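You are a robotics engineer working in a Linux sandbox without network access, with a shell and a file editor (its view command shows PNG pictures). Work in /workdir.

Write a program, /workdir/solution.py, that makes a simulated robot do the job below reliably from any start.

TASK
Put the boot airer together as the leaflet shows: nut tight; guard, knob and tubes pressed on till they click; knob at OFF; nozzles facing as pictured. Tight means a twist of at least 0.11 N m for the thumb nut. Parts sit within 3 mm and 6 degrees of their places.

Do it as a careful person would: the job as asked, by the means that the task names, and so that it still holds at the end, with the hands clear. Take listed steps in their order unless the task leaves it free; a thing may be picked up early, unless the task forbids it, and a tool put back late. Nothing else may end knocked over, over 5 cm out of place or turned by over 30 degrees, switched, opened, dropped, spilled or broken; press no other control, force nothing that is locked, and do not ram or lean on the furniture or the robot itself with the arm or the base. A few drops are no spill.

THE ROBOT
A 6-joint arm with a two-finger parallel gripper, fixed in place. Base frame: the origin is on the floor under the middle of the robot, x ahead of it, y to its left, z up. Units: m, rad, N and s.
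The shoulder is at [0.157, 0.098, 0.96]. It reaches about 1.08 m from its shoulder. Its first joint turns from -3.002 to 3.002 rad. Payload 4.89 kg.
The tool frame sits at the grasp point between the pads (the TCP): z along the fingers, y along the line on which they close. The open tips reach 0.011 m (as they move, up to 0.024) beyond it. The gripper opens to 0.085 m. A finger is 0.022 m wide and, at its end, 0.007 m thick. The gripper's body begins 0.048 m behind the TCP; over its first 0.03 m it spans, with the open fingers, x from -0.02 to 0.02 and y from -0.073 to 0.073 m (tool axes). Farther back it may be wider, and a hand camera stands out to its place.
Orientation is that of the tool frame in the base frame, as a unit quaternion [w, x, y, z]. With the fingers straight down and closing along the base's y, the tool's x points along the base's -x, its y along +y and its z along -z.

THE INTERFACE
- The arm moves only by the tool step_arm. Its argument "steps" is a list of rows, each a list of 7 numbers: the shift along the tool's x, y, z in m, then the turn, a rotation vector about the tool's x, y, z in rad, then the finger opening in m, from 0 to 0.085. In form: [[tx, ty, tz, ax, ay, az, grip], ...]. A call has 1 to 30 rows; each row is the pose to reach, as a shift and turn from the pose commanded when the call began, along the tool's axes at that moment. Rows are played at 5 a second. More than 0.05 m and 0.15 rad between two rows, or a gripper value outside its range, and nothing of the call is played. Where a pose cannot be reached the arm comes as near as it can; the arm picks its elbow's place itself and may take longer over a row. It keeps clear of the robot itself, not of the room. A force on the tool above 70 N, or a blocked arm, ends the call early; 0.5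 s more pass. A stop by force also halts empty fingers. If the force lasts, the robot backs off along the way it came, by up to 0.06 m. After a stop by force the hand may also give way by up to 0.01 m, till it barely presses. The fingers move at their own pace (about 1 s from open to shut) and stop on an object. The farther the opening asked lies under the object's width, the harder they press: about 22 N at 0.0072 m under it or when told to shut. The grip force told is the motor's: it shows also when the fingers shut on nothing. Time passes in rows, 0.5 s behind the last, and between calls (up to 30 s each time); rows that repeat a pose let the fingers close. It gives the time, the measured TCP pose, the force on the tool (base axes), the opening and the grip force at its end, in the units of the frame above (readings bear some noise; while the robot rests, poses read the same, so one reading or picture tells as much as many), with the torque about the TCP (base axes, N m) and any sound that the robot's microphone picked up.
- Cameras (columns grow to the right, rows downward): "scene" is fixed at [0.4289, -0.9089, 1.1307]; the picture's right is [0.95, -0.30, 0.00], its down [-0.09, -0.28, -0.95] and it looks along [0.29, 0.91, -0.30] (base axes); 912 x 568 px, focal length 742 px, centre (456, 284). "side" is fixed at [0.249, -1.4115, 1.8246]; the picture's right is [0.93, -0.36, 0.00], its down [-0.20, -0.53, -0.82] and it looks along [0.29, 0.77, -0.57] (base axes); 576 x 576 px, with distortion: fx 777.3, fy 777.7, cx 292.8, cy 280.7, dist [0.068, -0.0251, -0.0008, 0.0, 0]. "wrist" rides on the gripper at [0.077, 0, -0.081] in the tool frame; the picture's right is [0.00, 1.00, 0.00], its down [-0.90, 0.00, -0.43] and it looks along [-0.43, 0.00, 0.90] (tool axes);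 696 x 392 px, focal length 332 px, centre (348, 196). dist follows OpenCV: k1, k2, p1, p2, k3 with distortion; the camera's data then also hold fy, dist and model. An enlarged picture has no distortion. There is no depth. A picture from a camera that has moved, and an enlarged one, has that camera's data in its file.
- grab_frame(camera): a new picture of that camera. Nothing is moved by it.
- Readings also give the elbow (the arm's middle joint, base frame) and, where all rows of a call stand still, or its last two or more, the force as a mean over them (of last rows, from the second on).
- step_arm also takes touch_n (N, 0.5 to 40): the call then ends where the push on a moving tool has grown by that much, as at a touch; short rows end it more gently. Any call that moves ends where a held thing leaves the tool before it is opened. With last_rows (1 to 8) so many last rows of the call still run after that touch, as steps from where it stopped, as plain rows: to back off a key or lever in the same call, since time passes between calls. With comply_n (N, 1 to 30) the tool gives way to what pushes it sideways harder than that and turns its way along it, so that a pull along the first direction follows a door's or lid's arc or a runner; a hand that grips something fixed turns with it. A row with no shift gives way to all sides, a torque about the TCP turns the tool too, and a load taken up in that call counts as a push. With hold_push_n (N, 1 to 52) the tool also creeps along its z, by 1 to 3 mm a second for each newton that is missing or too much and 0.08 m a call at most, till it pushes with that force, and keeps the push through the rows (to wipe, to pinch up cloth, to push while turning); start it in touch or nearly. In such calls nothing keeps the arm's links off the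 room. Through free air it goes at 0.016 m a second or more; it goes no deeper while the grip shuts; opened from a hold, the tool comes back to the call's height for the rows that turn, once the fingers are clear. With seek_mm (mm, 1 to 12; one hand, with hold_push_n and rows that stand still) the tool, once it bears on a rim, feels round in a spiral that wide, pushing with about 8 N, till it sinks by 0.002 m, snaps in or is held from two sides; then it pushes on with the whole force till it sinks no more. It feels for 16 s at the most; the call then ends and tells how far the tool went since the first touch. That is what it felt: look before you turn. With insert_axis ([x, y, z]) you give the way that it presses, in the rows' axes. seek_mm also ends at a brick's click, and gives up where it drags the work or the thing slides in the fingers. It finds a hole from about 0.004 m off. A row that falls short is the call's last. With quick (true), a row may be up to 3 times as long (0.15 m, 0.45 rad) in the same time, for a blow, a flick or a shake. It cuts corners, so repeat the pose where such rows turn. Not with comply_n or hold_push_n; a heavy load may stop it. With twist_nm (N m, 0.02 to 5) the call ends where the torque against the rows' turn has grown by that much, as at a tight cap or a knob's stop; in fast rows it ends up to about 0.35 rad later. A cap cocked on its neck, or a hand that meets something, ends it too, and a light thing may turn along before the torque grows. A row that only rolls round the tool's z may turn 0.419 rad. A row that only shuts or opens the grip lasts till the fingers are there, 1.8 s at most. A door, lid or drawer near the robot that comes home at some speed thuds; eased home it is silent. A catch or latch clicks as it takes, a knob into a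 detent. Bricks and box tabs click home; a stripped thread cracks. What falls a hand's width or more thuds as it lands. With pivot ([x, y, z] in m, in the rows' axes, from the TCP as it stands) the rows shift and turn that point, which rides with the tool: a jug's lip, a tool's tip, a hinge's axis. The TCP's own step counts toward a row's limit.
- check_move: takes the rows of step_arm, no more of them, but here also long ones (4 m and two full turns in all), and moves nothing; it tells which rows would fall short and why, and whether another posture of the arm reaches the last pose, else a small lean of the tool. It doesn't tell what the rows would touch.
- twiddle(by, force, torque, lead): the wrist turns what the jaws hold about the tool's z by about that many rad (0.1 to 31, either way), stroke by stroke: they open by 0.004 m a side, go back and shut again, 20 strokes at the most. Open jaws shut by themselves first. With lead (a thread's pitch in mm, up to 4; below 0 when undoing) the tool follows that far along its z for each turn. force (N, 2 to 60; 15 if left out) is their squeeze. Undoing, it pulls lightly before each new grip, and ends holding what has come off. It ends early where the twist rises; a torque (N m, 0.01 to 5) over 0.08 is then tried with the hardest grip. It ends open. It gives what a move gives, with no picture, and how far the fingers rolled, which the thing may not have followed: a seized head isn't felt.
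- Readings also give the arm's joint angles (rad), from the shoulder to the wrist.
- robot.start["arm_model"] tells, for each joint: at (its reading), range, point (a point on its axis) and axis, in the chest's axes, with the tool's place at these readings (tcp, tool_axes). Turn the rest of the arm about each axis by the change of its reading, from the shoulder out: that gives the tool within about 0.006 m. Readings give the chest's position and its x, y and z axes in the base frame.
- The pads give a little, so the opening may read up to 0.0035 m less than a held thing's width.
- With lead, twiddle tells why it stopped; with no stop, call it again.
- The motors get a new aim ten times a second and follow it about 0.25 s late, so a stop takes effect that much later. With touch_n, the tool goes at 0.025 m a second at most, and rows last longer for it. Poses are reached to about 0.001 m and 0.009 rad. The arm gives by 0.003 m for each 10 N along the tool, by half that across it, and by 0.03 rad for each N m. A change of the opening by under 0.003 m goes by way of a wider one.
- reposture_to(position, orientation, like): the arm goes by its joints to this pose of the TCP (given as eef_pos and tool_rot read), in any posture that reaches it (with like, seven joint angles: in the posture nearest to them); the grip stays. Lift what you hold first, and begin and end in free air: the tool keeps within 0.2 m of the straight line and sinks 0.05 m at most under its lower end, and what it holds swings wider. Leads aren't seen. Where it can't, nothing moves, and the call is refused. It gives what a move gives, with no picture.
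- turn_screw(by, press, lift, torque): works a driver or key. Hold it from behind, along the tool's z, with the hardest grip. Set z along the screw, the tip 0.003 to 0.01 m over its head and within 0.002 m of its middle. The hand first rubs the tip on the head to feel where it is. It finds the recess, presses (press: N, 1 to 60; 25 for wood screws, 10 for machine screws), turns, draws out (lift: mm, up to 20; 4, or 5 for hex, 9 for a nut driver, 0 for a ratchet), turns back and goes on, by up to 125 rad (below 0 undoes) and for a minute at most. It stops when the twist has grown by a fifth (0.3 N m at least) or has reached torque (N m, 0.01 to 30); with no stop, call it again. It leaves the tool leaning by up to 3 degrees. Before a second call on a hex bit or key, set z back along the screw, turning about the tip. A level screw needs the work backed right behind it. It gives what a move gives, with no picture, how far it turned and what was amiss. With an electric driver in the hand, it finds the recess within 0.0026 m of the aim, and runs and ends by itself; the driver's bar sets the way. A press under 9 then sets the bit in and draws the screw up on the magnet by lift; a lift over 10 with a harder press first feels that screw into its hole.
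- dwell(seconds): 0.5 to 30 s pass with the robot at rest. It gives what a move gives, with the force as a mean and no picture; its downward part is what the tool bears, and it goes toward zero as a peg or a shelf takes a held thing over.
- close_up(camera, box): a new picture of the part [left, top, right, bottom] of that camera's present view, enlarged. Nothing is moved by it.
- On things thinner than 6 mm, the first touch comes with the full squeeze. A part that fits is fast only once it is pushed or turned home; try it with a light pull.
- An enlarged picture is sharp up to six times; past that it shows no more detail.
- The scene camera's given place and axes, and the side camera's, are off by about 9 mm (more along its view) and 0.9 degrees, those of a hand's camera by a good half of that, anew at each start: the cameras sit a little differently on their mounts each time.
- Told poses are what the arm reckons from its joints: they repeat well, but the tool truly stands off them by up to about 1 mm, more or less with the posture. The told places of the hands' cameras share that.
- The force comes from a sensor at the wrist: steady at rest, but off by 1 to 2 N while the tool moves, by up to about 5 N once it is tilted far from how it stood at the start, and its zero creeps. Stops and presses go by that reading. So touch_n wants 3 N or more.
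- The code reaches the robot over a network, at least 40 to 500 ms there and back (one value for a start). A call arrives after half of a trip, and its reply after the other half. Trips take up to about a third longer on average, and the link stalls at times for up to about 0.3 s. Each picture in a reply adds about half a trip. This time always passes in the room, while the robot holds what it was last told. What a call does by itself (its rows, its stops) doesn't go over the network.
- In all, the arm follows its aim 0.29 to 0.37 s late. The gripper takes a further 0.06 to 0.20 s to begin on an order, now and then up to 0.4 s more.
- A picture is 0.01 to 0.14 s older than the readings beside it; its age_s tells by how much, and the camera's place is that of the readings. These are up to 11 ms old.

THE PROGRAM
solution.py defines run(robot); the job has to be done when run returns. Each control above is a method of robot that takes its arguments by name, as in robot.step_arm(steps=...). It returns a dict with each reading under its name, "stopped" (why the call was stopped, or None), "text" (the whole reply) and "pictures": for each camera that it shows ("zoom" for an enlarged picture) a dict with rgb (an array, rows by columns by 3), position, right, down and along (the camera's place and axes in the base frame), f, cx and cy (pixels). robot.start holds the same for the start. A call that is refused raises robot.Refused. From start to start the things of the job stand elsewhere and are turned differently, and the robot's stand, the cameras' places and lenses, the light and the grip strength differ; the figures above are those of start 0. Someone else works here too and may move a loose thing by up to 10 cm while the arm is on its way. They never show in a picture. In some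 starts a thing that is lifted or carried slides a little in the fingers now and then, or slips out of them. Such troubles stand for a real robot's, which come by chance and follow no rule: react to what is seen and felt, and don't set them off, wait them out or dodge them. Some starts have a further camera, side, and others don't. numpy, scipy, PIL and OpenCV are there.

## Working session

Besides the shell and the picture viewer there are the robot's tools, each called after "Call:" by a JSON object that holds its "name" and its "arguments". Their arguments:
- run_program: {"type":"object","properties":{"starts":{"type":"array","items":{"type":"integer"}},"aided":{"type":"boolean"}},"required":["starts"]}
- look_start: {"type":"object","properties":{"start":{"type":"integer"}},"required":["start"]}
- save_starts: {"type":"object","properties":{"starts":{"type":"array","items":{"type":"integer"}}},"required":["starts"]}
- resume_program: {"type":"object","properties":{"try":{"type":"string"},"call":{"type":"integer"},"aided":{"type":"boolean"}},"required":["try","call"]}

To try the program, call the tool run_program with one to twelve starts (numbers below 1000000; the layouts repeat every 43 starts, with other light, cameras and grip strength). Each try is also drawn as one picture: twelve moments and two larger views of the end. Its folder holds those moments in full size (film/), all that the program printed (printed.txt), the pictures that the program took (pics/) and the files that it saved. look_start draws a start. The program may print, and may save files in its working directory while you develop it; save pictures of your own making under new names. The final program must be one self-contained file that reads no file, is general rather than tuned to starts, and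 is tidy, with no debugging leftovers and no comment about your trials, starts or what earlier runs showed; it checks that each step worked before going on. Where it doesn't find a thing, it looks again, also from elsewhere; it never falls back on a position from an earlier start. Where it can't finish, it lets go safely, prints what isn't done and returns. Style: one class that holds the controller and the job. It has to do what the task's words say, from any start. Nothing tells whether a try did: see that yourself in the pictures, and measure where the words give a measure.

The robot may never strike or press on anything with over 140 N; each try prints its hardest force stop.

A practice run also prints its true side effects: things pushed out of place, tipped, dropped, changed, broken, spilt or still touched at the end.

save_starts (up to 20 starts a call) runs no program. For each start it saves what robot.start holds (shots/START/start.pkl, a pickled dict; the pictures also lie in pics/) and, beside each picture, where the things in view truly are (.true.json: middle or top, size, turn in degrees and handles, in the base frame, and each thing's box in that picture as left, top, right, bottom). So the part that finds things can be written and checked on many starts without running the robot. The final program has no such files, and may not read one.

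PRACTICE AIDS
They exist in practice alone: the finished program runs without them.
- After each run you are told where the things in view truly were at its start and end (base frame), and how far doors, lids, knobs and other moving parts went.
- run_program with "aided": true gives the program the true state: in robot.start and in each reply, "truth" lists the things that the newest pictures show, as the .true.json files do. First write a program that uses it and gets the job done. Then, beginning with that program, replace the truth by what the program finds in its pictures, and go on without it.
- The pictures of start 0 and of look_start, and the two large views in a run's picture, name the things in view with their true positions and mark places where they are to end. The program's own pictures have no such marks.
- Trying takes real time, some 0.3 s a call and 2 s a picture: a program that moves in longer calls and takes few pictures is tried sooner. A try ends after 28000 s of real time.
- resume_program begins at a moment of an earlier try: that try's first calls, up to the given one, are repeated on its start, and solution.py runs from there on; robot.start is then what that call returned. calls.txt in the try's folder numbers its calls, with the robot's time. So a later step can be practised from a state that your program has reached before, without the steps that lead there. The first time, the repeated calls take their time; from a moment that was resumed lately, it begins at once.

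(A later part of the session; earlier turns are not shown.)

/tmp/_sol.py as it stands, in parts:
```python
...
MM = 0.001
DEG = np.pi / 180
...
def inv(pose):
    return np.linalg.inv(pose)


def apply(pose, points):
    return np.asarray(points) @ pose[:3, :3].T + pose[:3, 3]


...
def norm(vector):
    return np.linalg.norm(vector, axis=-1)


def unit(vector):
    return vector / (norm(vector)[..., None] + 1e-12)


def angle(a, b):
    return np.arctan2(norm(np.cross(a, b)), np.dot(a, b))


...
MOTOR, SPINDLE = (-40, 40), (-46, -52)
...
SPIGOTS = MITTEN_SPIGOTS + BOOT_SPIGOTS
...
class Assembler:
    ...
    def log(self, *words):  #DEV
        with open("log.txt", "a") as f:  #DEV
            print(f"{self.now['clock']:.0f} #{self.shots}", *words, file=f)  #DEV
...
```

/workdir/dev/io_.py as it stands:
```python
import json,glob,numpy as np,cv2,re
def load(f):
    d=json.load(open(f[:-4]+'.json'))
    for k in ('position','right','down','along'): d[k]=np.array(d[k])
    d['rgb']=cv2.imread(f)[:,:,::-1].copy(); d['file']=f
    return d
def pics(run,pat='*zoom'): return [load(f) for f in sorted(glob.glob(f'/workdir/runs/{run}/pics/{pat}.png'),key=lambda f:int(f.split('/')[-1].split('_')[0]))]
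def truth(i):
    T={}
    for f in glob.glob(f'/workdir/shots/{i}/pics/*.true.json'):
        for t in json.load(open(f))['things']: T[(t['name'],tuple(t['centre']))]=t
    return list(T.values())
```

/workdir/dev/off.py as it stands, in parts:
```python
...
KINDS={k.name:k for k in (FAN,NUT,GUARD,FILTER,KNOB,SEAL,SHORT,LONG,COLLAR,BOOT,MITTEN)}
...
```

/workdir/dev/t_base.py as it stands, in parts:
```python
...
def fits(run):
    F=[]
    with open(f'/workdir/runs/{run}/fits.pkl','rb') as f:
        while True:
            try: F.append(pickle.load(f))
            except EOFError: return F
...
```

```bash
cd /workdir; cat dev/p2_see.py
```

```text
class Assembler:
    """The arm's controller and the assembly job."""

    # ------------------------------------------------------------------ pictures

    def as_view(self, picture, opening):
        told = shift(picture["position"])
        u, _, v = np.linalg.svd(np.array([picture[k] for k in ("right", "down", "along")]).T)
        told[:3, :3] = u @ v
        return Record(rgb=np.ascontiguousarray(picture["rgb"]), told=told, pose=told @ self.mount,
                      f=picture["f"], centre=np.array([picture["cx"], picture["cy"]]) - 0.5,
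                      tool=told @ inv(CAMERA), fingers=hand(round(opening / MM))[:8])

    @staticmethod
    def project(view, points):
        local = (points - view.pose[:3, 3]) @ view.pose[:3, :3]
        return local[..., :2] / np.maximum(local[..., 2:], 0.005) * view.f + view.centre

    @staticmethod
    def framed(view, pixels, border=2):
        (height, width), u, v = view.rgb.shape[:2], pixels[..., 0], pixels[..., 1]
        return (u > border) & (v > border) & (u < width - 1 - border) & (v < height - 1 - border)

    @staticmethod
    def sample(image, pixels):
        return cv2.remap(image, np.asarray(pixels, np.float32), None, cv2.INTER_LINEAR,
                         borderMode=cv2.BORDER_REPLICATE)

    def outline_mask(self, view, bodies, pose):
        mask = np.zeros(view.rgb.shape[:2], np.uint8)
        for body in bodies:
            pixels = self.project(view, apply(pose, body.points)).round().astype(np.int32)
            cv2.fillConvexPoly(mask, cv2.convexHull(pixels), 1)
        return mask

    def likeness(self, rgb, colour):
        """How well each pixel matches a colour, from 0 to 1."""
        rgb = rgb.astype(np.float32) / self.cast + 8
        hue, vivid, light = cv2.split(cv2.cvtColor(rgb, cv2.COLOR_RGB2HSV))
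        if colour in HUES:
            bounds, least = HUES[colour]
            match = np.interp(wrap(hue - 120, 360) + 120, bounds, (0, 1, 1, 0))
            match *= ramp(vivid, least, least + 0.1)
        else:
            match = np.interp(light / self.white, SHADES[colour], (0, 1, 1, 0)) * ramp(vivid, 0.28, 0.18)
            match *= ramp((rgb[..., 0] + rgb[..., 2]) / rgb[..., 1], 1.76, 1.88)
        return match.astype(np.float32)

    # ------------------------------------------------- heater base and calibration

    def dark_spots(self, view):
        """Round dark patches with white all about them: their pixels and radii."""
        grey = cv2.GaussianBlur(view.rgb, (0, 0), 0.7).min(2)
        white = np.percentile(grey, 97)
        spots = []
        for level in (0.62, 0.45):
            contours, _ = cv2.findContours((grey < level * white).astype(np.uint8), cv2.RETR_LIST,
                                           cv2.CHAIN_APPROX_NONE)
            for contour in contours:
                area = -cv2.contourArea(contour, True)
                if not 25 < area < 12000:
                    continue
                centre, axes, _ = cv2.fitEllipse(contour)
                around = centre + (contour[:, 0] - centre) * 1.6
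                if (min(axes) > 0.45 * max(axes) and area > 0.7 * axes[0] * axes[1]
                        and np.median(self.sample(grey, around[None])) > 0.62 * white
                        and all(norm(spot[:2] - centre) > 4 for spot in spots)):
                    spots.append(np.r_[centre, max(axes) / 2])
        return np.reshape(spots, (-1, 3))

    def spot_base(self, view):
        """The base's rough pose from the pattern of its motor disc and spigot holes, or None."""
        spots = self.dark_spots(view)
        eye = view.pose[:3, 3]
        rays = np.c_[(spots[:, :2] - view.centre) / view.f, np.ones(len(spots))] @ view.pose[:3, :3].T
        rays /= -rays[:, 2:]
        pattern = np.vstack([HOLES, np.array([*MOTOR, 58]) * MM])
        radii = np.array([9, 9, 9, 9, 27]) * MM
        best, found = 3.0, None
        for i, j, a, b in product(range(len(spots)), range(len(spots)), range(4), range(4)):
            if i == j or a >= b:
                continue
            ratio = complex(*(rays[i] - rays[j])[:2]) / complex(*(HOLES[a] - HOLES[b])[:2])
            if abs(np.angle(ratio)) > 60 * DEG or not 0.2 < 1 / abs(ratio) < 0.8:
                continue
            pose = shift(eye + rays[i] / abs(ratio)) @ turn(Z * np.angle(ratio)) @ shift(-HOLES[a])
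            points = apply(pose, pattern)
            miss = norm(self.project(view, points)[:, None] - spots[:, :2])
            size = view.f * radii / apply(inv(view.pose), points)[:, 2]
            alike = np.abs(np.log(spots[:, 2] / size[:, None])) < 0.4
            score = (ramp(miss, 8, 2) * alike).max(1).sum()
            if score > best:
                best, found = score, pose
        return found

    def hole_pixels(self, view, base):
        """The middles of the spigot holes that show cleanly: (hole number, pixel) pairs."""
        spots = self.dark_spots(view)
        grey = view.rgb.astype(np.float32).mean(2)
        offsets = np.arange(-2, 2.01, 0.25)
        found = []
        for number, hole in enumerate(HOLES if len(spots) else []):
            middle = self.project(view, apply(base, hole))
            ring = self.project(view, apply(base, hole + circle(9, 0))) - middle
            spot = spots[np.argmin(norm(spots[:, :2] - middle))]
            if norm(spot[:2] - middle) > 3.5 * spot[2] or abs(np.log(spot[2] / norm(ring).max())) > 0.3:
                continue
            normal = unit((np.roll(ring, 1, 0) - np.roll(ring, -1, 0))[:, ::-1] * [1, -1])
            normal *= np.sign((normal * ring).sum())
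            design, fit = np.c_[normal, np.ones(len(ring))], np.r_[spot[:2], 0]
            for _ in range(4):
                lines = (fit[:2] + ring)[:, None] + normal[:, None] * (offsets + fit[2])[:, None]
                rise = np.maximum(np.diff(self.sample(grey, lines)), 0) ** 2 + 1e-6
                edge = rise @ (offsets[1:] - 0.125) / rise.sum(1)
                step = np.linalg.lstsq(design, edge, rcond=None)[0]
                fit += step
            if np.std(edge - design @ step) < 0.25 and self.framed(view, fit[:2] + ring).all():
                found.append((number, fit[:2]))
        return found

    def solve_mount(self, views):
        """Fits the base's pose and the hand camera's true mounting together."""
        seen = [(view, self.hole_pixels(view, self.base)) for view in views]
        seen = [(view, [n for n, _ in holes], np.array([p for _, p in holes]))
                for view, holes in seen if holes]
        if len(seen) < 5:
            return False

        def unpack(x):
            return shift(x[:3]) @ self.base @ turn(x[3:6]), shift(x[6:9]) @ turn(x[9:])

        def errors(x):
            base, mount = unpack(x)
            rows = [base[:2, 2] / 0.0015, x[6:9] / 0.008, x[9:] / 0.01]
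            for view, numbers, pixels in seen:
                view.pose = view.told @ mount
                miss = self.project(view, apply(base, HOLES[numbers])) - pixels
                rows += [miss.mean(0) / 0.2, (miss - miss.mean(0)).ravel() / 0.08]
            return np.concatenate(rows)

        result = least_squares(errors, np.zeros(12), x_scale=MM)
        result = least_squares(errors, result.x, x_scale=MM, loss="soft_l1", f_scale=1.5)
        self.base, self.mount = unpack(result.x)
        for view in views:
            view.pose = view.told @ self.mount
        return np.median(np.abs(result.fun)) < 2

    def learn_cast(self, views):
        """Takes the camera's colour cast from the base's white deck."""
        deck = apply(self.base, np.array(list(product((-5, 10, 25), range(-90, 91, 10), [DECK]))) * MM)
        colours = np.vstack([self.sample(v.rgb, self.project(v, deck)[None])[0] for v in views])
        colours = colours[(colours.min(1) > 90) & (colours.max(1) < 250)]
        if len(colours):
            self.cast = np.median(colours / colours.mean(1, keepdims=True), 0).astype(np.float32)
            self.white = float(np.median(colours))

    # ------------------------------------------------------- fitting parts to views

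    def contour(self, view, kind, pose, hiders):
        """A part's outline and marks where they show: points, picture normals and which are marks."""
        eye = view.pose[:3, 3]
        own = moved(pose, kind.bodies)
        spacing = kind.size / 16 * view.f / norm(pose[:3, 3] - eye)
        points, normals, owner = [], [], []
        for number, body in enumerate(own):
            pixels = self.project(view, body.points)
            order = cv2.convexHull(pixels.astype(np.float32), returnPoints=False).ravel()
            order = np.r_[order, order[0]]
            loop, sides = body.points[order], np.diff(pixels[order], axis=0)
            length = np.r_[0, np.cumsum(norm(sides))]
            at = np.interp(np.arange(spacing / 2, length[-1], spacing)[:200], length, np.arange(len(loop)))
            side = at.astype(int)
            points.append(loop[side] + (loop[side + 1] - loop[side]) * (at - side)[:, None])
            normals.append(unit(sides[side, ::-1] * [1, -1]))
            owner += [number] * len(side)
        points, normals = np.vstack(points), np.vstack(normals)
        free = (np.isinf(crossing(own, eye, points)) | np.eye(len(own), dtype=bool)[owner]).all(1)

        spots = apply(pose, kind.marks[:, :3])
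        bright, face = kind.marks[:, 3:6] @ pose[:3, :3].T, kind.marks[:, 6:] @ pose[:3, :3].T
        pixels = self.project(view, spots)
        across = unit((self.project(view, spots + np.cross(bright, face) * MM) - pixels)[:, ::-1] * [1, -1])
        across *= np.sign((across * (self.project(view, spots + bright * MM) - pixels)).sum(1))[:, None]
        facing = (unit(eye - spots) * face).sum(1) > 0.3
        facing &= crossing(own, eye, spots, -0.5 * MM).min(1) > 1

        points = np.vstack([points[free], spots[facing]])
        normals = np.vstack([normals[free], across[facing]])
        marked = np.arange(len(points)) >= free.sum()
        cover = crossing(hiders + moved(view.tool, view.fingers), eye, points, MM).min(1)
        shown = ((1 - cover) * norm(points - eye) < 4 * MM) & self.framed(view, self.project(view, points))
        return points[shown], normals[shown], marked[shown], shown.mean()

    def edge_offsets(self, view, kind, pixels, normals, marked, reach):
        """How far along each normal the picture's best matching edge lies, and how clear it is."""
        step = max(reach / 10, 0.45)
        offsets = np.arange(-14, 15) * step
        lines = pixels[:, None] + normals[:, None] * offsets[:, None]
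        aside = (normals[:, ::-1] * [1, -1])[:, None] * max(1, step)
        rgb = np.mean([self.sample(view.rgb, lines + k * aside) for k in (-1, 0, 1)], 0, np.float32)
        like = cv2.blur(self.likeness(rgb, kind.colours[-1]), (3, 1))
        inner, outer = like[:, :-6], like[:, 6:]
        change = rgb[:, 4:-2] - rgb[:, 2:-4] + 0.5 * (rgb[:, 5:-1] - rgb[:, 1:-5])
        rise = change.mean(2)
        tint = norm(change - rise[..., None])
        slope = np.where(marked[:, None], np.maximum(rise, 0), np.hypot(rise, 1.5 * tint))
        clear = slope / (slope + 0.09 * self.white)
        clear *= np.where(marked[:, None], 1, (0.1 + 0.9 * inner) * (1 - 0.7 * outer))
        best = np.argmax((clear * (1 - 0.4 * np.linspace(-1, 1, 23) ** 2))[:, 1:-1], 1) + 1
        near = np.abs(np.arange(23) - best[:, None]) <= 3
        weights = near * slope ** 3 + 1e-9
        return weights @ offsets[3:-3] / weights.sum(1), ramp(clear[np.arange(len(best)), best], 0.1, 0.4)

    def fit(self, kind, pose, views, hiders, reach=6, spread=(20, 20, 20, 30, 30, 30), axes=np.eye(4)):
        """Refines a part's pose by its edges. Gives the pose and the share of edges that agree.

        reach: how far to search (mm). spread: how far the pose may be off (mm, degrees) in the axes.
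        """
        start, quality = pose, 0.0
        prior = np.kron(np.eye(2), axes[:3, :3].T) / (np.repeat([MM, DEG], 3) * spread)[:, None]
        for span in np.r_[reach, np.geomspace(reach, 1.2, 6), 1.2] * MM:
            middle = apply(pose, kind.middle)
            rows = [prior]
            sides = [prior @ np.r_[apply(start, kind.middle) - middle, rotvec(start @ inv(pose))]]
            agree = []
            for view in views:
                points, normals, marked, _ = self.contour(view, kind, pose, hiders)
                if len(points) < 8:
                    continue
                pixels = self.project(view, points)
                scale = view.f / norm(middle - view.pose[:3, 3])
                miss, clear = self.edge_offsets(view, kind, pixels, normals, marked, span * scale)
                nudges = [np.tile(e, (len(points), 1)) for e in (X, Y, Z)]
                nudges += [np.cross(e, points - middle) for e in (X, Y, Z)]
                slopes = ((self.project(view, points + np.array(nudges) * MM) - pixels) * normals).sum(2)
                weights = clear / (1 + (miss / max(0.35 * span * scale, 1)) ** 2) ** 2
                weights = np.sqrt(weights) / np.hypot(0.9, 0.4 * MM * scale)
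                rows.append(slopes.T / MM * weights[:, None])
                sides.append(miss * weights)
                agree += list(clear * ramp(np.abs(miss) / np.hypot(1.0, 0.6 * MM * scale), 1.5, 0.7))
            step = np.linalg.lstsq(np.vstack(rows), np.concatenate(sides), rcond=None)[0]
            if not kind.period:
                step[3:] -= pose[:3, 2] * (pose[:3, 2] @ step[3:])
            pose = shift(step[:3]) @ about(middle, step[3:]) @ pose
            quality = np.sum(agree) / max(len(agree), 25)
        return pose, quality

    @staticmethod
    def in_the_way(bodies, views, point, radius):
        """Those of the bodies that may hide something near the point."""
        hit = np.min([crossing(bodies, view.pose[:3, 3], point[None], radius)[0] for view in views], 0)
        return [body for body, enter in zip(bodies, hit) if enter < 1.1]

    # ---------------------------------------------------------- finding the parts

    def colour_space(self, views, solids):
        """For each colour, the share of views in which each cell over the bench shows it."""
        shares = np.zeros((7, *GRID), np.float32)
        seen = np.full(GRID, 0.8, np.float32)
        cells = np.indices(GRID).reshape(3, GRID[0], -1).transpose(1, 2, 0) * CELL + CORNER
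        cells = np.ascontiguousarray(cells, np.float32)
        for view in views:
            local = cv2.transform(cells, (inv(view.pose) @ self.board)[:3])
            pixels = local[..., :2] / np.maximum(local[..., 2:], 0.01) * view.f + np.float32(view.centre)
            height, width = view.rgb.shape[:2]
            rays = (np.indices((width // 4, height // 4)).T.reshape(-1, 2) * 4 + 1.5 - view.centre) / view.f
            depth = crossing(solids + moved(view.tool, view.fingers), view.pose[:3, 3],
                             apply(view.pose, np.c_[rays, np.ones(len(rays))]), 2 * MM).min(1)
            depth = cv2.resize(np.minimum(depth, 9).reshape(height // 4, -1), (width, height),
                               interpolation=cv2.INTER_NEAREST)
            shown = self.framed(view, pixels) & (local[..., 2] < self.sample(depth, pixels))
            seen += shown.reshape(GRID)
            smooth = cv2.GaussianBlur(view.rgb, (0, 0), 0.7)
            for colour in range(7):
                like = cv2.blur(self.likeness(smooth, colour), (3, 3))
                shares[colour] += (self.sample(like, pixels) * shown).reshape(GRID)
        return shares / seen

    def guesses(self, kind, shares, ground, count):
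        """The likeliest resting poses for a kind of part, by how well its shape fills its colour."""
        border = np.array([20, 20, 32])
        space = np.pad(np.minimum(shares[kind.colours].sum(0), 1), border[:, None])
        cells = np.argwhere(cv2.dilate(shares[kind.colours[0]].max(2), np.ones((9, 9))) > 0.45)
        cells = cells[np.all((cells > 4) & (cells < np.array(GRID[:2]) - 5), axis=1)]
        cells = np.c_[cells, ground[tuple(cells.T)]]
        strides = np.array(space.strides) // space.itemsize
        origins = (cells + border) @ strides

        def filling(probes):
            offsets = (probes[probes[:, 2] > 0] / CELL).round().astype(int) @ strides
            return space.ravel()[origins[:, None] + offsets].mean(1)

        found = []
        for number, rest in enumerate(kind.rests):
            span = (np.pi if kind.reversible else 2 * np.pi) if number else max(kind.period, DEG)
            yaws = np.arange(0, span, 12 * DEG)
            poses = [turn(Z * yaw) @ rest for yaw in yaws]
            scores = np.array([filling(apply(pose, kind.inside)) - 0.8 * filling(apply(pose, kind.outside))
                               for pose in poses])
            for _ in range((count + 1) * (3 if span > 2 else 1) + 1):
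                if scores.max(initial=0) < 0.06:
                    break
                best, cell = np.unravel_index(scores.argmax(), scores.shape)
                found.append(self.board @ shift(cells[cell] * CELL + CORNER) @ poses[best])
                distance = norm((cells - cells[cell])[:, :2]) * CELL
                scores[np.ix_(np.abs(wrap(yaws - yaws[best], span)) < span / 7, distance < 0.02)] = 0
                scores[:, distance < 0.035] *= 0.75
        return found

    def perches(self, kind):
        """Poses in which a part may have been left on or over one of its free spots."""
        step = STEP_OF[kind]
        nudges = [(0 * Z, 0 * Z), (Z * ((step.mouth - step.seat) / MM - 3), 0 * Z)] + HANGING * (kind is SEAL)
        return [nudged(kind, self.seat_pose(spot, (step.yaws or [0])[0], step.seat), *nudge)
                for nudge in nudges for spot in self.free_spots(step)]

    def aim_knob(self, pose, views):
        """Turns a knob's pose so that its x lies along the white pointer."""
        spokes = np.stack([circle(radius, 18.4, 72) for radius in range(4, 14)])
        glow = np.zeros(72)
        for view in views:
            pixels = self.project(view, apply(pose, spokes))
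            glow += (self.sample(view.rgb, pixels).min(2) * self.framed(view, pixels)).sum(0)
        return pose @ turn(Z * np.argmax(glow + np.roll(glow, 1) + np.roll(glow, -1)) * 5 * DEG)

    def match(self, kind, guess, views, bodies):
        """Fits a rough guess to the views that show it best: the pose and its quality."""
        middle = apply(guess, kind.middle)
        hiders = self.in_the_way(bodies, views, middle, kind.size)
        ranked = sorted([(self.contour(view, kind, guess, hiders)[3], view) for view in views
                         if self.framed(view, self.project(view, middle))],
                        key=lambda entry: -entry[0] / norm(entry[1].pose[:3, 3] - middle))
        views = [view for share, view in ranked[:5] if share > 0.35]
        if len(views) < 2 or max(share for share, _ in ranked) < 0.65:
            return guess, 0.0
        pose, quality = self.fit(kind, guess, views, hiders, 8, (20, 20, 1, 1.5, 1.5, 30))
        if kind is KNOB:
            pose = self.aim_knob(pose, views)
        return self.fit(kind, pose, views, hiders, 5) if quality > 0.15 else (pose, quality)

    def find_leaflet(self, views):
        hiders = moved(self.base, HEATER[:1])
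        for yaw, y in product((0, 8, -8), (0, -0.06, 0.06, -0.12, 0.12, -0.18, 0.18)):
            pose = self.board @ shift(0.162, y, -0.0045) @ turn(Z * yaw * DEG)
            for reach in (35, 12):
                pose, quality = self.fit(LEAFLET, pose, views, hiders, reach, (30, 30, 0.5, 0.1, 0.1, 10))
            if quality > 0.65:
                return pose
        return None

    def follow_base(self, views):
        """Measures the base anew; if it has been pushed, all that is fitted to it has gone along."""
        pose = self.base
        for reach in (20, 5):
            pose, quality = self.fit(CASING, pose, views, self.clutter(), reach, (20, 20, 0.1, 0.1, 0.1, 5))
        change = inv(self.base) @ pose
        change = shift(*change[:2, 3], 0) @ turn(Z * rotvec(change)[2])
        self.log("base", round(quality, 2), self.tell(change, np.eye(4)))  #DEV
        if quality > 0.33 and norm(apply(change, HOLES) - HOLES).max() > MM:
            for part in self.parts:
                part.pose = self.base @ change @ inv(self.base) @ part.pose
            self.base = self.base @ change

    def find_parts(self, views):
        """Finds anew every part that is not yet fitted."""
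        self.parts = [part for part in self.parts if part.seat]
        if self.doubt:
            self.follow_base(views)
        fitted = [body for part in self.parts for body in moved(part.pose, part.kind.bodies)]
        shares = self.colour_space(views, moved(self.base, HEATER[:2]) + self.leaflet + fitted)
        floors = BOARD[:1] + SEAL_STANDS + moved(inv(self.board) @ self.base, HEATER[:1])
        columns = np.indices((*GRID[:2], 1)).reshape(3, -1).T * CELL + CORNER
        ground = np.maximum(1 - crossing(floors, Z * 20, columns).min(1), 0) * 20 / CELL
        ground = ground.round().astype(int).reshape(GRID[:2])
        for kind, count in STOCK:
            wanted = count - sum(part.kind is kind for part in self.parts)
            doubtful = []
            for guess in self.guesses(kind, shares, ground, wanted) + self.perches(kind) if wanted else []:
                if wanted and self.vacant(kind, guess):
                    pose, quality = self.match(kind, guess, views, self.obstacles())
                    if quality > 0.8:
                        wanted -= self.admit(kind, pose, quality)
                    elif quality > (0.33 if self.doubt > 1 else 0.42):
                        doubtful.append((pose, quality))
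            for pose, quality in sorted(doubtful, key=lambda entry: -entry[1]):
                if wanted:
                    wanted -= self.admit(kind, pose, quality)

    def vacant(self, kind, pose):
        """Tells whether a part could be at a pose without being inside something known."""
        core = np.c_[apply(pose, (kind.inside + kind.middle) / 2), np.zeros(len(kind.inside))]
        loose = [part for part in self.parts if not part.seat]
        others = [body for part in loose for body in moved(part.pose, part.kind.bodies)]
        return (gap(core, others + self.leaflet + moved(self.base, HEATER[:1])) > -3 * MM
                and all(norm(apply(part.pose, part.kind.middle) - apply(pose, kind.middle)) > 0.012 for part in loose))

    def admit(self, kind, pose, quality):
        if not self.vacant(kind, pose):
            return False
        if kind.reversible and pose[2, 2] < 0:
            pose = pose @ about(kind.middle, X * np.pi)
        self.parts.append(Record(kind=kind, pose=self.settled(kind, pose, 9, 4), seat=None, shifted=False))
        self.parts[-1].quality = quality; self.log('found', kind.name, round(quality, 2), self.tell(pose, self.board))  #DEV
        return True

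    def settled(self, kind, pose, tilt=4, sink=2.5):
        """Stands a part squarely on what is under it, if it is within tilt (degrees) and sink (mm) of that."""
        upright = about(apply(pose, kind.middle), swing(pose[:3, 2], self.board[:3, 2])) @ pose
        height = (inv(self.board) @ upright)[2, 3] / MM
        level = min((BENCH, 0, 8, DECK), key=lambda level: abs(level - height))
        if angle(pose[:3, 2], Z) < tilt * DEG and abs(level - height) < sink:
            return shift(Z * (level - height) * MM) @ upright
        return pose
```

```bash
cd /workdir; cat dev/t_job.py dev/fake.py dev/t_base.py dev/tries.py dev/lg.sh; ls dev
```

```text
# dry run of the job logic on stored worlds with a kinematic robot and perfect vision
exec(open('/workdir/dev/off.py').read()); exec(open('/workdir/dev/fake.py').read())
class F(Fake):
    def rep(s):
        r=super().rep(); r.update(heard='snap',text='',grip_force=0,contact_force=0,ft_torque=0)
        if s.held: r['gripper_width']=s.w+.008
        return r
    held=False
    def step_arm(s,steps,**k):
        if not any(steps[0][:6]) and len(steps)==2 and steps[0][6]!=s.w: s.held=steps[0][6]<s.w
        return super().step_arm(steps,**k)
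    def twiddle(s,**k): r=s.rep(); r['stopped']='torque asked'; r['text']='tight'; return r
def dry(W,s=0):
    a=Assembler(F(s)); out=[]
    def log(*w):
        if w[0]=='SETBACK' or (w[0]=='plan' and (w[2]>5 or w[4]=='aside')): out.append(' '.join(map(str,w[1:])))
    a.clings=lambda p:False; a.log=log; a.keep=lambda *x:None; a.refit=lambda part,start,*x:(start,1.0)
    def gb():
        a.base,L,P=W; a.board=a.base; a.leaflet=moved(L,LEAFLET_STAND)
        a.parts=[Record(kind=KINDS[n],pose=a.settled(KINDS[n],p,9,4),seat=None,shifted=False) for n,p in P]
    a.get_bearings=gb; a.find_parts=lambda v:None; t=time.time()
    with contextlib.redirect_stdout(io.StringIO()) as o: a.work()
    return f'{time.time()-t:.0f}s sim {a.robot.t:.0f}',out,o.getvalue()[-60:].strip()
if __name__=='__main__':
    os.chdir('/tmp')
    for s in STARTS[int(sys.argv[1])::2]: print(s,*dry(pickle.load(open(f'/tmp/w{s}.pkl','rb')),s),flush=True)
# kinematic stand-in for the robot: checks row limits, gives stored pictures
class Fake:
    class Refused(Exception): pass
    def __init__(s,i):
        s.start=pickle.load(open(f'/workdir/shots/{i}/start.pkl','rb')); q=s.start['tool_rot']
        s.T=shift(s.start['eef_pos']); s.T[:3,:3]=Rotation.from_quat([*q[1:],q[0]]).as_matrix(); s.t=0; s.w=.085
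    def rep(s):
        q=Rotation.from_matrix(s.T[:3,:3]).as_quat()
        return {'stopped':None,'clock':round(s.t,1),'eef_pos':s.T[:3,3].round(4),'tool_rot':np.round([q[3],*q[:3]],3),'gripper_width':s.w,'joint angles':posture(s.T)}
    def step_arm(s,steps,**k):
        assert len(steps)<=30; T0=s.T; P=np.eye(4)
        for r in steps:
            N=shift(r[:3])@turn(r[3:6]); assert norm(N[:3,3]-P[:3,3])<=.05 and norm(rotvec(inv(P)@N))<=.15,(r,); P=N; s.t+=.2
        s.T=T0@P; s.t+=.8; s.w=r[6]; return s.rep()
    def close_up(s,camera,box):
        p=dict(s.start['pictures']['wrist']); C=s.T@CAMERA; p.update(position=C[:3,3],right=C[:3,0],down=C[:3,1],along=C[:3,2]); return {'pictures':{'zoom':p}}
exec(open('/workdir/dev/off.py').read())
import re
def fits(run):
    F=[]
    with open(f'/workdir/runs/{run}/fits.pkl','rb') as f:
        while True:
            try: F.append(pickle.load(f))
            except EOFError: return F
def scene(run):
    fs=sorted(glob.glob(f'/workdir/runs/{run}/pics/*zoom.png'),key=lambda f:int(f.split('/')[-1].split('_')[0]))
    F=fits(run); r=F[0]; a=blank()
    for k in 'base board mount cast white'.split(): setattr(a,k,r[k])
    a.leaflet=[solid(p) for p in r['leaflet']]
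    ends=sorted({int(m) for m in re.findall(r'#(\d+) found',open(f'/workdir/runs/{run}/log.txt').read())})
    def views(e): return [a.as_view(load(f),.085) for f in fs[e-10:e]]
    def parts(e):
        r=([x for x in F if x['views'][-1]>e] or F[-1:])[0]
        return [Record(kind=KINDS[n],pose=p,seat=s) for n,p,s in r['parts']]
    return a,ends,views,parts
if __name__=='__main__':
  for run in sys.argv[1:]:
    a,ends,views,parts=scene(run)
    for e in ends[:5]:
        a.parts=parts(e); V=views(e); t=time.time()
        p,q=a.fit(CASING,a.base,V,a.clutter(),6,(5,5,.1,.1,.1,3))
        print(run,e,round(q,2),a.tell(p,a.base),round(rotvec(inv(a.base)@p)[2]/DEG,2),f'{time.time()-t:.1f}s')
  save('/tmp/m.png',np.vstack([np.hstack([draw(a,V[i],CASING,p,a.clutter()) for i in r]) for r in ((2,3),(7,8))]))
import glob,re,sys,collections
D=collections.defaultdict(list)
for pat in sys.argv[1:]:
  for f in sorted(glob.glob(f'/workdir/runs/{pat}*/log.txt')):
    k=None;n=0
    for l in list(open(f))+['0 #0 plan x y']:
        w=l.split()
        if w[2]=='plan':
            if n: D[k].append((n,f.split('/')[3].replace('_start',':')))
            k=' '.join(w[3:5]); n=0
        if w[2]=='lower' and w[3]=='5': n+=1
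for k,v in D.items(): print(f'{k:14}',len(v),' '.join(f'{n}@{r}' for n,r in sorted(v,reverse=True) if n>1))
#!/bin/bash
# usage: lg.sh run_dir  -> compact log
grep -v -E " twiddle | found (long|short|boot|mitten|drip|air|fan|timer|thumb)" $1/log.txt | sed 's/the force on the tool changed by as much as was asked; the commanded pose now lies on the row.s line, as far along as the tool got/touch/; s/; the commanded pose is now the measured one//' | cut -c1-220
build.sh
cock.py
e1.py
ed.py
fake.py
hook_off.py
hook_phase.py
io_.py
lg.sh
lib0.py
mkworlds.py
mont.py
off.py
p1_geo.py
p2_see.py
p3_move.py
p4_job.py
phase.py
phase2.py
qual.py
rows.sh
seals.py
shape.py
shots.py
t_base.py
t_far.py
t_find.py
t_job.py
t_plan.py
tries.py
v1
v2
v3
v4
worlds.pkl
```

```bash
cd /workdir; export OMP_NUM_THREADS=1; cat dev/off.py; cat > /tmp/b.py <<'E'
__name__='x'
exec(open('/workdir/dev/t_base.py').read())
for run in sorted(glob.glob('/workdir/runs/02[012]_*')):
    r=os.path.basename(run)
    try: F=fits(r)
    except Exception as e: continue
    B=np.array([f['bias'] for f in F])
    print(r,(B.mean(0)[:3]/MM).round(2),(B.std(0)[:3]/MM).round(2),(B.mean(0)[3:]/DEG).round(2),(F[0]['mount'][:3,3]/MM).round(1), round(F[0]['base'][2,3]*1000,1))
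E
python3 /tmp/b.py
```

```text
import sys,os,pickle; sys.path.insert(0,'/workdir/dev')
from io_ import *
_src=''.join(open(f).read() for f in sorted(glob.glob('/workdir/dev/p[0-9]_*.py')))
open('/tmp/_sol.py','w').write(_src); exec(compile(_src,'/tmp/_sol.py','exec'))
np.set_printoptions(precision=4, suppress=True, linewidth=170)
KINDS={k.name:k for k in (FAN,NUT,GUARD,FILTER,KNOB,SEAL,SHORT,LONG,COLLAR,BOOT,MITTEN)}
def blank():
    a=Assembler.__new__(Assembler); a.mount=np.eye(4); a.cast=np.ones(3,np.float32); a.parts=[]; a.log=lambda *x:None; a.load=None; return a
def setup(runs):
    a=blank(); V=[a.as_view(p,0.085) for r in runs for p in pics(r)]
    bs=[a.spot_base(v) for v in V]; print('spot',''.join('x' if b is not None else '.' for b in bs))
    a.base=[b for b in bs if b is not None][0]; ok=a.solve_mount(V); a.learn_cast(V); a.board=a.base.copy()
    print(ok,a.base[:3,3],rotvec(a.base),a.mount[:3,3],rotvec(a.mount),a.cast)
    return a,V
def ortho(a,V,z,res=0.001,xr=(-0.32,0.5),yr=(-0.65,0.65)):
    x=np.arange(*xr,res);y=np.arange(*yr,res); P=apply(a.base,np.stack([*np.meshgrid(x,y,indexing='ij'),np.full((len(x),len(y)),z)],-1))
    out=[]
    for v in V:
        q=a.project(v,P); m=1-cv2.dilate(a.outline_mask(v,v.fingers,v.tool),np.ones((5,5),np.uint8))
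        ok=a.framed(v,q)&(a.sample(m,q)>0); im=a.sample(v.rgb,q).astype(np.float32); im[~ok]=np.nan; out.append(im)
    return np.nan_to_num(np.nanmean(out,0)).astype(np.uint8)
def save(f,im): cv2.imwrite(f,np.ascontiguousarray(im[:,:,::-1]))
import io,contextlib,time
STARTS=[0,1,2,3,4,6,7,12,13,17,18,19]
def quiet(s,run='011'):
    with contextlib.redirect_stdout(io.StringIO()): return setup([f'{run}_start{s}'])
def draw(a,v,k,P,hiders=[],im=None,sc=1,col=(0,255,0)):
    if im is None: im=cv2.resize(v.rgb,None,fx=sc,fy=sc,interpolation=cv2.INTER_CUBIC)
    p,n,m,_=a.contour(v,k,P,hiders)
    for q,mm in zip((a.project(v,p)+.5)*sc-.5,m): cv2.circle(im,tuple((q*16).round().astype(int)),20,(255,0,255) if mm else col,-1,cv2.LINE_AA,4)
    return im
def desc(a,k,P):
    L=inv(a.base)@P; return f"{(apply(L,k.middle)*1000).round(1)} tilt {angle(L[:3,2],Z)/DEG:.1f} yaw {np.arctan2(L[1,0],L[0,0])/DEG:.1f}"
def world(s,run='011'):
    a,V=quiet(s,run); a.load=None; L=a.find_leaflet(V[6:11]); a.L=L
    a.leaflet=moved(L,LEAFLET_STAND) if L is not None else moved(a.board,LEAFLET_ZONE)
    a.find_parts(V[:16]); return a,V
def compare(a,T):
    off=a.base[:3,3]-[t for t in T if t['name']=='heater base'][0]['centre']+[0,0,.043]; out=[]
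    for p in a.parts:
        c=apply(p.pose,(p.kind.points.min(0)+p.kind.points.max(0))/2); tt=[t for t in T if t['name']==p.kind.name]; tilt=angle(p.pose[:3,2],Z)/DEG
        t=min(tt,key=lambda t:norm(c-off-t['centre'])) if tt else None
        if t and 'tube' not in p.kind.name:
            e=norm(c-off-t['centre'])*1000; de=tilt-t.get('tilt',tilt)
            if e>2 or abs(de)>5 or p.quality<.7: out.append(f'{p.kind.name} q{p.quality:.2f} e{e:.1f} dt{de:.0f}')
        elif tilt>5 or p.quality<.75: out.append(f'{p.kind.name} q{p.quality:.2f} t{tilt:.0f}')
    return out
020_start1 [-0.86 -0.03  0.04] [0.05 0.06 0.05] [ 0.01  0.09 -0.03] [ 2.1  3.9 -4.3] 749.7
020_start45 [-0.75 -0.6  -0.04] [0.06 0.07 0.06] [-0.06  0.03  0.03] [ 1.1 -2.7  4.4] 749.7
020_start46 [ 0.24  1.21 -0.17] [0.04 0.05 0.05] [-0.    0.    0.06] [ 0.9  6.  -0.4] 749.3
020_start47 [ 1.06  0.78 -0.23] [0.06 0.1  0.05] [0.03 0.02 0.1 ] [-3.3 -0.6  1.9] 749.5
020_start5 [-0.37  0.64 -0.08] [0.05 0.05 0.06] [-0.07  0.1  -0.08] [ 5.   0.  -8.1] 748.1
020_start54 [ 0.8  -0.34 -0.04] [0.07 0.06 0.08] [0.08 0.07 0.01] [ 0.7 -5.7  4.3] 749.4
020_start55 [-1.03 -0.32 -0.12] [0.04 0.06 0.05] [-0.   -0.01  0.03] [-2.2  0.8  3.2] 749.1
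020_start57 [-0.9   0.61 -0.11] [0.06 0.07 0.04] [-0.   -0.05  0.09] [-2.6  1.5 -0.8] 749.4
020_start58 [-0.6  -0.14  0.23] [0.04 0.05 0.06] [ 0.13 -0.06 -0.1 ] [ 0.   1.4 -0.2] 749.7
020_start59 [ 0.72  0.98 -0.07] [0.05 0.04 0.06] [ 0.06  0.02 -0.01] [-3.5  0.7  0.4] 749.6
020_start60 [-0.93  0.02 -0.07] [0.05 0.06 0.05] [ 0.04 -0.06  0.02] [1.2 2.6 0.3] 749.0
020_start8 [-0.99 -0.28 -0.1 ] [0.09 0.04 0.06] [ 0.08 -0.    0.01] [-6.1 -0.8  3.4] 749.7
021_start43 [-0.69  0.52  0.06] [0.07 0.06 0.08] [ 0.06 -0.01 -0.02] [2.8 0.9 1. ] 749.1
021_start44 [-0.02 -0.64  0.13] [0.06 0.07 0.05] [-0.02  0.04  0.1 ] [ 1.9 -4.5 10. ] 749.5
021_start48 [ 0.62  1.07 -0.27] [0.05 0.05 0.05] [0.   0.08 0.02] [-4.4  0.3  1.7] 749.3
021_start49 [-0.48  0.55 -0.08] [0.02 0.04 0.02] [ 0.05  0.03 -0.07] [  0.1   3.2 -12.7] 748.9
021_start50 [ 1.74 -0.83 -2.1 ] [0.06 0.08 0.06] [ 0.06  0.02 -0.07] [ -1.9   3.5 -15.2] 749.6
021_start51 [-0.27  1.12 -0.15] [0.06 0.05 0.06] [ 0.01  0.04 -0.02] [ 1.4 -2.5  4.1] 749.6
021_start52 [-0.24  1.13 -0.19] [0.05 0.06 0.07] [-0.04  0.04  0.02] [-3.   1.3  4.2] 749.7
021_start53 [-0.61 -0.62  0.04] [0.06 0.05 0.06] [ 0.03  0.03 -0.09] [3.7 1.6 3.5] 749.2
021_start56 [ 0.45 -1.14  0.04] [0.06 0.05 0.05] [-0.12 -0.01 -0.08] [ 3.   5.9 -4.9] 749.6
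021_start61 [-0.7   0.21  0.12] [0.07 0.09 0.08] [-0.04 -0.04 -0.  ] [0.1 1.4 2.6] 749.8
021_start62 [ 0.69 -0.12  0.04] [0.05 0.05 0.05] [0.01 0.11 0.02] [ 2.2 -0.3  1.9] 749.0
021_start90 [0.85 0.31 0.09] [0.02 0.05 0.09] [0.03 0.04 0.  ] [-0.1 -5.4 -1.6] 749.9
022_start20 [ 0.75 -0.96 -0.15] [0.04 0.06 0.05] [-0.05  0.04 -0.05] [  1.8  -5.7 -11.5] 749.6
022_start21 [-0.65  0.71  0.  ] [0.07 0.05 0.05] [-0.04  0.07  0.06] [-3.2  0.5  5.6] 749.8
022_start22 [ 0.92 -0.98 -2.03] [0.17 0.17 0.07] [ 0.03  0.01 -0.02] [ -1.6   0.3 -14.7] 749.8
022_start23 [ 0.47 -0.57  0.22] [0.09 0.05 0.05] [ 0.06 -0.02 -0.05] [-1.8  1.3  3.2] 749.9
022_start24 [ 0.74 -0.78 -0.15] [0.07 0.04 0.04] [ 0.03  0.06 -0.01] [ 1.3  4.2 -7. ] 749.5
022_start25 [0.49 0.88 0.07] [0.07 0.05 0.05] [ 0.13  0.06 -0.  ] [0.6 1.7 1.6] 749.6
022_start26 [0.74 0.68 0.1 ] [0.06 0.04 0.05] [0.07 0.01 0.05] [ 1.   1.2 12.8] 749.0
022_start27 [ 0.81 -0.42  0.15] [0.04 0.06 0.04] [ 0.01 -0.   -0.06] [ 3.3 -2.  -1.1] 749.9
022_start28 [ 1.04 -0.45 -0.14] [0.06 0.05 0.03] [ 0.03  0.06 -0.04] [-3.   1.8  6.7] 749.2
022_start29 [-0.34  0.79 -0.05] [0.08 0.07 0.06] [-0.04  0.07 -0.06] [ 0.5 -6.1  4.4] 748.7
022_start49 [-0.54  0.52 -0.07] [0.13 0.08 0.05] [ 0.08  0.03 -0.05] [  0.1   3.3 -12.6] 748.9
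022_start51 [-0.31  1.1  -0.14] [0.06 0.06 0.06] [ 0.01  0.04 -0.02] [ 1.4 -2.4  4.1] 749.6
```

```bash
cd /workdir; export OMP_NUM_THREADS=1; cat > dev/miss.py <<'E'
__name__='x'
exec(open('/workdir/dev/t_base.py').read())
want=sys.argv[1]
for pat in sys.argv[2:]:
  for run in sorted(glob.glob(f'/workdir/runs/{pat}*')):
    r=os.path.basename(run)
    try: F=fits(r)
    except Exception: continue
    H={f['views'][-1]:f for f in F if f['tag']=='hold'}
    k=None;L=[]
    for l in list(open(run+'/log.txt'))+['0 #0 plan x y']:
        w=l.split()
        if w[2]=='plan':
            if len(L)>1 and want in k:
                h=H[L[-1][0]]; T=inv(h['base'])@h['tool']; spot=min(SPIGOTS+[MOTOR],key=lambda s:norm(np.array(s)-L[-1][1][:2]))
                d=L[-1][1][:2]-spot; tx=unit(T[:2,0]); ty=unit(T[:2,1])
                tube=[f for f in F if f['tag']=='seated' and 'tube' in f['kind'] and norm((inv(f['base'])@f['before'])[:2,3]/MM-spot)<3]
                tt=(apply(inv(h['base'])@tube[-1]['pose'],Z*KINDS[tube[-1]['kind']].height)[:2]/MM-spot).round(1) if tube else ''
                print(r[1:].replace('_start',':'),spot,len(L),'base',d.round(1),'tool',np.round([d@tx,d@ty],1),'lean',round(angle(T[:3,2],-Z)/DEG),'tube',tt,'z',' '.join(f'{p[2]:.1f}' for _,p in L[:5]))
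            k=' '.join(w[3:5]); L=[]
        if w[2]=='lower' and w[3]=='5': L.append((int(w[1][1:]),np.array(list(map(float,re.findall(r'-?\d+\.\d',l[l.index('['):])[:6])))))
E
python3 dev/miss.py collar 020 021 022; python3 dev/miss.py boot 020 021 022
```

```text
20:45 (50, -62) 4 base [-0.7 -0.4] tool [ 0.7 -0.4] lean 8 tube [0.2 0.2] z 183.8 184.6 183.2 124.2
20:46 (50, -62) 2 base [ 0.6 -0.1] tool [-0.6 -0.1] lean 1 tube [-1.  -0.2] z 182.2 139.1
20:47 (50, 62) 4 base [-0.3 -0.6] tool [ 0.3 -0.6] lean 1 tube [0.7 0.1] z 183.3 182.8 183.6 124.4
20:59 (50, -62) 6 base [-1.1  0.5] tool [1.1 0.5] lean 2 tube [0.3 0.3] z 183.8 185.0 183.7 183.6 184.9
20:8 (50, -62) 6 base [-0.9  0.6] tool [0.9 0.6] lean 2 tube [2.4 0.1] z 183.8 184.1 183.9 183.5 184.6
21:44 (50, -62) 2 base [ 0.3 -0.3] tool [-0.3 -0.3] lean 0 tube [ 0.8 -0.2] z 182.7 174.3
21:51 (50, -62) 6 base [-0.8  0.4] tool [0.8 0.4] lean 1 tube [ 2.7 -0. ] z 183.9 184.2 179.9 183.7 184.8
21:52 (50, 62) 3 base [-0.4  0.5] tool [0.4 0.5] lean 6 tube [0.8 0.2] z 182.4 183.1 131.4
21:53 (50, -62) 4 base [-0.8 -0.3] tool [ 0.8 -0.3] lean 3 tube [ 0.  -0.2] z 183.4 184.5 183.9 123.7
22:21 (50, -62) 6 base [-1.4  0.6] tool [1.4 0.6] lean 25 tube [ 0.3 -0.2] z 183.5 183.7 182.8 184.4 182.5
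22:24 (50, -62) 3 base [0.1 0.5] tool [-0.1  0.5] lean 0 tube [ 0.8 -0. ] z 183.9 183.6 124.9
22:26 (50, -62) 3 base [-0.8  0.5] tool [0.8 0.5] lean 7 tube [0.2 0.1] z 183.2 182.4 123.7
22:26 (50, 62) 3 base [-0.6  0.7] tool [0.6 0.7] lean 9 tube [0.3 0.1] z 181.6 183.3 124.3
22:27 (50, -62) 2 base [0.2 0. ] tool [-0.2 -0. ] lean 1 tube [-0.6  1.3] z 183.8 124.6
22:28 (50, -62) 3 base [-0.6  0.5] tool [0.6 0.5] lean 1 tube [0.2 0.2] z 183.0 183.9 124.1
22:29 (50, -62) 6 base [-1.2  0.7] tool [1.2 0.7] lean 23 tube [0.7 0.1] z 182.5 183.4 183.1 183.4 181.9
22:29 (50, 62) 18 base [3.2 0.3] tool [-3.2  0.3] lean 30 tube [1.3 0.1] z 183.2 182.9 183.1 183.2 184.2
22:49 (50, 62) 9 base [-0.9 -0.3] tool [ 0.9 -0.3] lean 4 tube [1.2 0.3] z 184.0 184.0 182.9 183.5 184.6
22:51 (50, -62) 4 base [-0.5 -0.9] tool [ 0.5 -0.9] lean 3 tube [0.4 0.1] z 182.9 183.6 184.1 124.3
20:1 (50, -62) 4 base [-0.5 -1. ] tool [ 0.5 -1. ] lean 3 tube [-1.4 -0.4] z 182.4 181.8 182.2 166.7
20:45 (50, 62) 3 base [-0.7  0.4] tool [0.7 0.4] lean 1 tube [0.5 0. ] z 182.3 182.9 167.2
20:46 (50, 62) 2 base [ 0.  -0.5] tool [ 0.  -0.5] lean 1 tube [ 0.8 -0.1] z 181.3 166.6
20:47 (50, -62) 4 base [-0.9 -0.3] tool [ 0.9 -0.3] lean 1 tube [-0.8  1. ] z 182.0 182.5 182.5 166.9
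20:5 (50, 62) 4 base [-0.6 -0.3] tool [ 0.6 -0.3] lean 2 tube [ 0.7 -0.1] z 182.1 181.8 181.4 166.8
20:55 (50, -62) 2 base [-0.1 -0.3] tool [ 0.1 -0.3] lean 1 tube [0.7 0.1] z 181.9 166.5
20:55 (50, 62) 3 base [-0.2  0.4] tool [0.2 0.4] lean 1 tube [ 0.7 -0. ] z 181.5 181.9 166.5
20:58 (50, -62) 4 base [-0.9 -0.7] tool [ 0.9 -0.7] lean 1 tube [0.4 0. ] z 182.9 181.8 182.3 166.8
20:58 (50, 62) 4 base [-0.6 -0.4] tool [ 0.6 -0.4] lean 1 tube [ 0.6 -0.2] z 181.0 182.4 183.2 166.5
20:59 (50, 62) 4 base [-0.6 -0.3] tool [ 0.6 -0.3] lean 1 tube [ 0.4 -0. ] z 182.0 181.3 181.9 166.5
21:44 (50, -62) 2 base [-0.3 -0.1] tool [ 0.3 -0.1] lean 1 tube [ 0.8 -0.2] z 181.3 167.0
21:44 (50, 62) 2 base [-0.4 -0.6] tool [ 0.4 -0.6] lean 1 tube [1.1 0. ] z 181.6 166.5
21:51 (50, -62) 3 base [-0.5  0.7] tool [0.5 0.7] lean 1 tube [ 2.7 -0. ] z 181.4 181.8 166.2
21:52 (50, 62) 3 base [-0.5  0.1] tool [0.5 0.1] lean 1 tube [0.8 0.2] z 182.3 181.4 166.3
21:53 (50, 62) 4 base [-0.7 -0.4] tool [ 0.7 -0.4] lean 1 tube [ 0.2 -0. ] z 182.3 182.3 181.4 166.4
21:56 (50, -62) 3 base [-0.3  0.7] tool [0.3 0.7] lean 1 tube [ 0.4 -0.2] z 182.3 182.2 166.9
22:20 (50, -62) 2 base [-0.4  0.2] tool [0.4 0.2] lean 1 tube [ 0.7 -0. ] z 181.1 166.4
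22:20 (50, 62) 4 base [-0.7 -0.6] tool [ 0.7 -0.6] lean 1 tube [0.8 0.1] z 182.6 181.4 181.9 166.3
22:21 (50, -62) 6 base [-1.1  0. ] tool [1.1 0. ] lean 1 tube [ 0.3 -0.2] z 182.4 182.8 182.6 182.2 182.1
22:21 (50, 62) 3 base [-0.4  0.1] tool [0.4 0.1] lean 1 tube [ 0.5 -0. ] z 181.9 182.0 167.1
22:25 (50, -62) 3 base [-0.5  0.5] tool [0.5 0.5] lean 2 tube [0.7 0.1] z 181.8 182.3 166.6
22:26 (50, 62) 3 base [-0.6  0.7] tool [0.6 0.7] lean 1 tube [0.3 0.1] z 182.2 181.7 166.2
22:27 (50, 62) 4 base [-0.5 -0.1] tool [ 0.5 -0.1] lean 1 tube [ 0.7 -0.1] z 182.4 182.0 182.1 166.3
22:28 (50, 62) 3 base [-0.2  0.6] tool [0.2 0.6] lean 2 tube [0.1 0.4] z 187.1 182.3 166.8
22:29 (50, -62) 3 base [0.1 1.4] tool [1.4 0.1] lean 58 tube [0.7 0.1] z 182.2 181.5 167.2
22:51 (50, -62) 4 base [-1.  -0.7] tool [ 1.  -0.7] lean 1 tube [0.4 0.1] z 180.9 182.7 182.3 167.0
```

```bash
cd /workdir; bash dev/lg.sh runs/022_start29 | grep -n -A14 "plan drip" | sed -n 1,75p | cut -c1-170; head -3 runs/022_start29/calls.txt | cut -c1-200
```

```text
150:612 #78 plan drip collar 0.0 (0, 0.0, 0, 72) ((50, -62), 0)
151-617 #79   inspect 0.99 [0.0 -0.3 -0.5 | -0.5 -0.4 -0.0] [86.1 -350.2 -0.5 | -0.5 -0.4 -0.0]
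152:617 #79 plan drip collar 0.0 (0, 0.0, 0, 72) ((50, -62), 0)
153-619 #80   inspect 0.97 [-0.3 0.2 -0.3 | -0.3 -0.2 -0.0] [85.8 -349.9 -0.3 | -0.3 -0.2 -0.0]
154-625 #80   grip [0.5 -0.6 0.0 | -0.2 0.1 -0.2] 0.0584 22.6 [0.5, 1.4, 0.4]
155-631 #81   hold 0.78 [-0.3 0.1 0.4 | 0.4 -0.2 0.0] 0.0584
156-635 #81     stopped in row 5: touch None [0.5, 0.8, -0.1]
157-635 #81   lower 5 True [51.3 -62.0 182.5 | -0.1 -0.2 0.0] 0.0581
158-636 #82   hold 0.81 [-1.0 -0.2 -0.0 | -1.0 7.1 0.1] 0.0581
159-638 #83   hold 0.86 [-0.0 0.2 -0.3 | 0.2 -0.0 -0.0] 0.0581
160-642 #83     stopped in row 4: touch None [0.8, 0.8, 0.6]
161-642 #83   lower 5 True [49.9 -62.4 183.4 | 0.1 0.3 0.1] 0.0581
162-643 #84   hold 0.84 [-0.7 -0.5 0.0 | -0.7 3.4 0.1] 0.0581
163-647 #84     stopped in row 5: touch None [0.4, 0.3, 0.2]
164-647 #84   lower 5 True [49.3 -61.6 183.1 | -0.1 0.1 0.3] 0.0581
165-648 #85   hold 0.86 [0.1 0.4 0.1 | -0.0 -0.2 0.0] 0.0581
166-653 #85     stopped in row 4: touch None [-0.4, 1.0, 0.3]
--
175:673 #89 plan drip collar 0.0 (0, 0.0, 0, 72) ((50, 62), 0)
176-678 #90   inspect 0.95 [-0.9 0.0 0.5 | -0.1 -0.4 0.0] [-235.7 397.4 0.5 | -0.1 -0.4 0.0]
177:678 #90 plan drip collar 0.0 (0, 0.0, 0, 72) ((50, 62), 0)
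178-680 #91   inspect 0.97 [0.2 -0.2 -0.1 | -0.3 -0.5 -0.0] [-235.6 397.2 -0.1 | -0.3 -0.5 0.0]
179-686 #91   grip [-0.0 -0.2 0.3 | -0.4 -0.1 0.2] 0.0587 28.4 [0.5, 0.9, 0.5]
180-693 #92   hold 0.76 [0.3 0.2 -0.6 | 0.3 0.2 0.0] 0.0587
181-697 #92     stopped in row 5: touch None [0.1, 1.7, -0.2]
182-697 #92   lower 5 True [49.9 61.8 183.2 | 0.1 -0.0 0.3] 0.0587
183-698 #93   hold 0.75 [0.2 -0.0 0.1 | 0.1 0.5 0.0] 0.0587
184-702 #93     stopped in row 5: touch None [0.5, 1.0, 0.0]
185-702 #93   lower 5 True [50.5 62.0 182.9 | 0.1 -0.1 0.3] 0.0587
186-703 #94   hold 0.78 [-0.6 -0.0 0.1 | 0.0 4.5 0.0] 0.0587
187-708 #94     stopped in row 5: touch None [0.0, 0.1, 0.4]
188-708 #94   lower 5 True [49.8 62.7 183.1 | -0.2 0.2 -0.2] 0.0587
189-709 #95   hold 0.81 [0.0 0.1 -0.3 | 0.1 1.1 -0.0] 0.0587
190-713 #95     stopped in row 5: touch None [0.1, 1.3, -0.1]
191-713 #95   lower 5 True [49.3 61.6 183.2 | 0.0 -0.1 0.2] 0.0587
--
242:840 #124 plan drip collar 0.2 (0, 15.0, 0, 72) ((50, 62), 345)
243-858 #125   inspect 0.98 [-0.5 0.2 0.6 | -0.0 -0.4 0.0] [-232.4 397.0 0.6 | -0.0 -0.4 0.0]
244:858 #125 plan drip collar 0.2 (0, 15.0, 0, 72) ((50, 62), 345)
245-860 #126   inspect 0.99 [0.3 -0.2 0.1 | -0.0 -0.7 0.0] [-232.2 396.8 0.1 | -0.0 -0.7 0.0]
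246-866 #126   grip [0.1 -0.2 0.2 | -0.1 0.4 -0.1] 0.0571 19.1 [0.9, 1.4, 0.2]
247-872 #127   hold 0.8 [0.5 0.1 -0.5 | 0.0 -0.4 0.0] 0.0571
248-880 #127   lower 5 False [49.9 62.5 123.5 | -0.1 0.1 -15.1] 0.0571
249-884 #128   seated 0.76 [0.6 -0.2 -0.4 | 1.3 -5.6 -0.0]
250-885 #129   seated 0.81 [-1.0 -0.5 -0.2 | 0.2 -0.5 0.0]
251-885 #129 plan mitten nozzle 1.3 (0, 180.0, 0, 32) ((-20, -128), 270)
252-889 #130   inspect 0.98 [0.2 -0.0 -0.4 | -0.0 0.2 0.1] [101.6 273.0 -0.4 | -0.3 -0.0 177.1]
253-889 #130 plan mitten nozzle 1.3 (0, 180.0, 0, 32) ((-20, -128), 270)
254-891 #131   inspect 0.98 [-0.2 -0.2 -1.3 | 0.1 -0.2 -0.1] [101.7 273.2 -1.3 | 0.3 0.2 177.0]
255-896 #131   grip [-0.3 -0.2 0.2 | -0.1 0.1 -0.3] 0.0182 24.9 [0.6, 1.5, 0.1]
256-904 #132   hold 0.95 [0.7 0.1 0.5 | -0.1 0.3 -0.7] 0.0182
257-909 #132     stopped in row 10: touch None [0.3, 1.1, 0.7]
258-909 #132   lower 5 True [-20.5 -128.4 121.6 | 0.0 0.3 -89.7] 0.0182
1 1.8 s step_arm
2 1.8 s close_up
3 5.5 s step_arm
```

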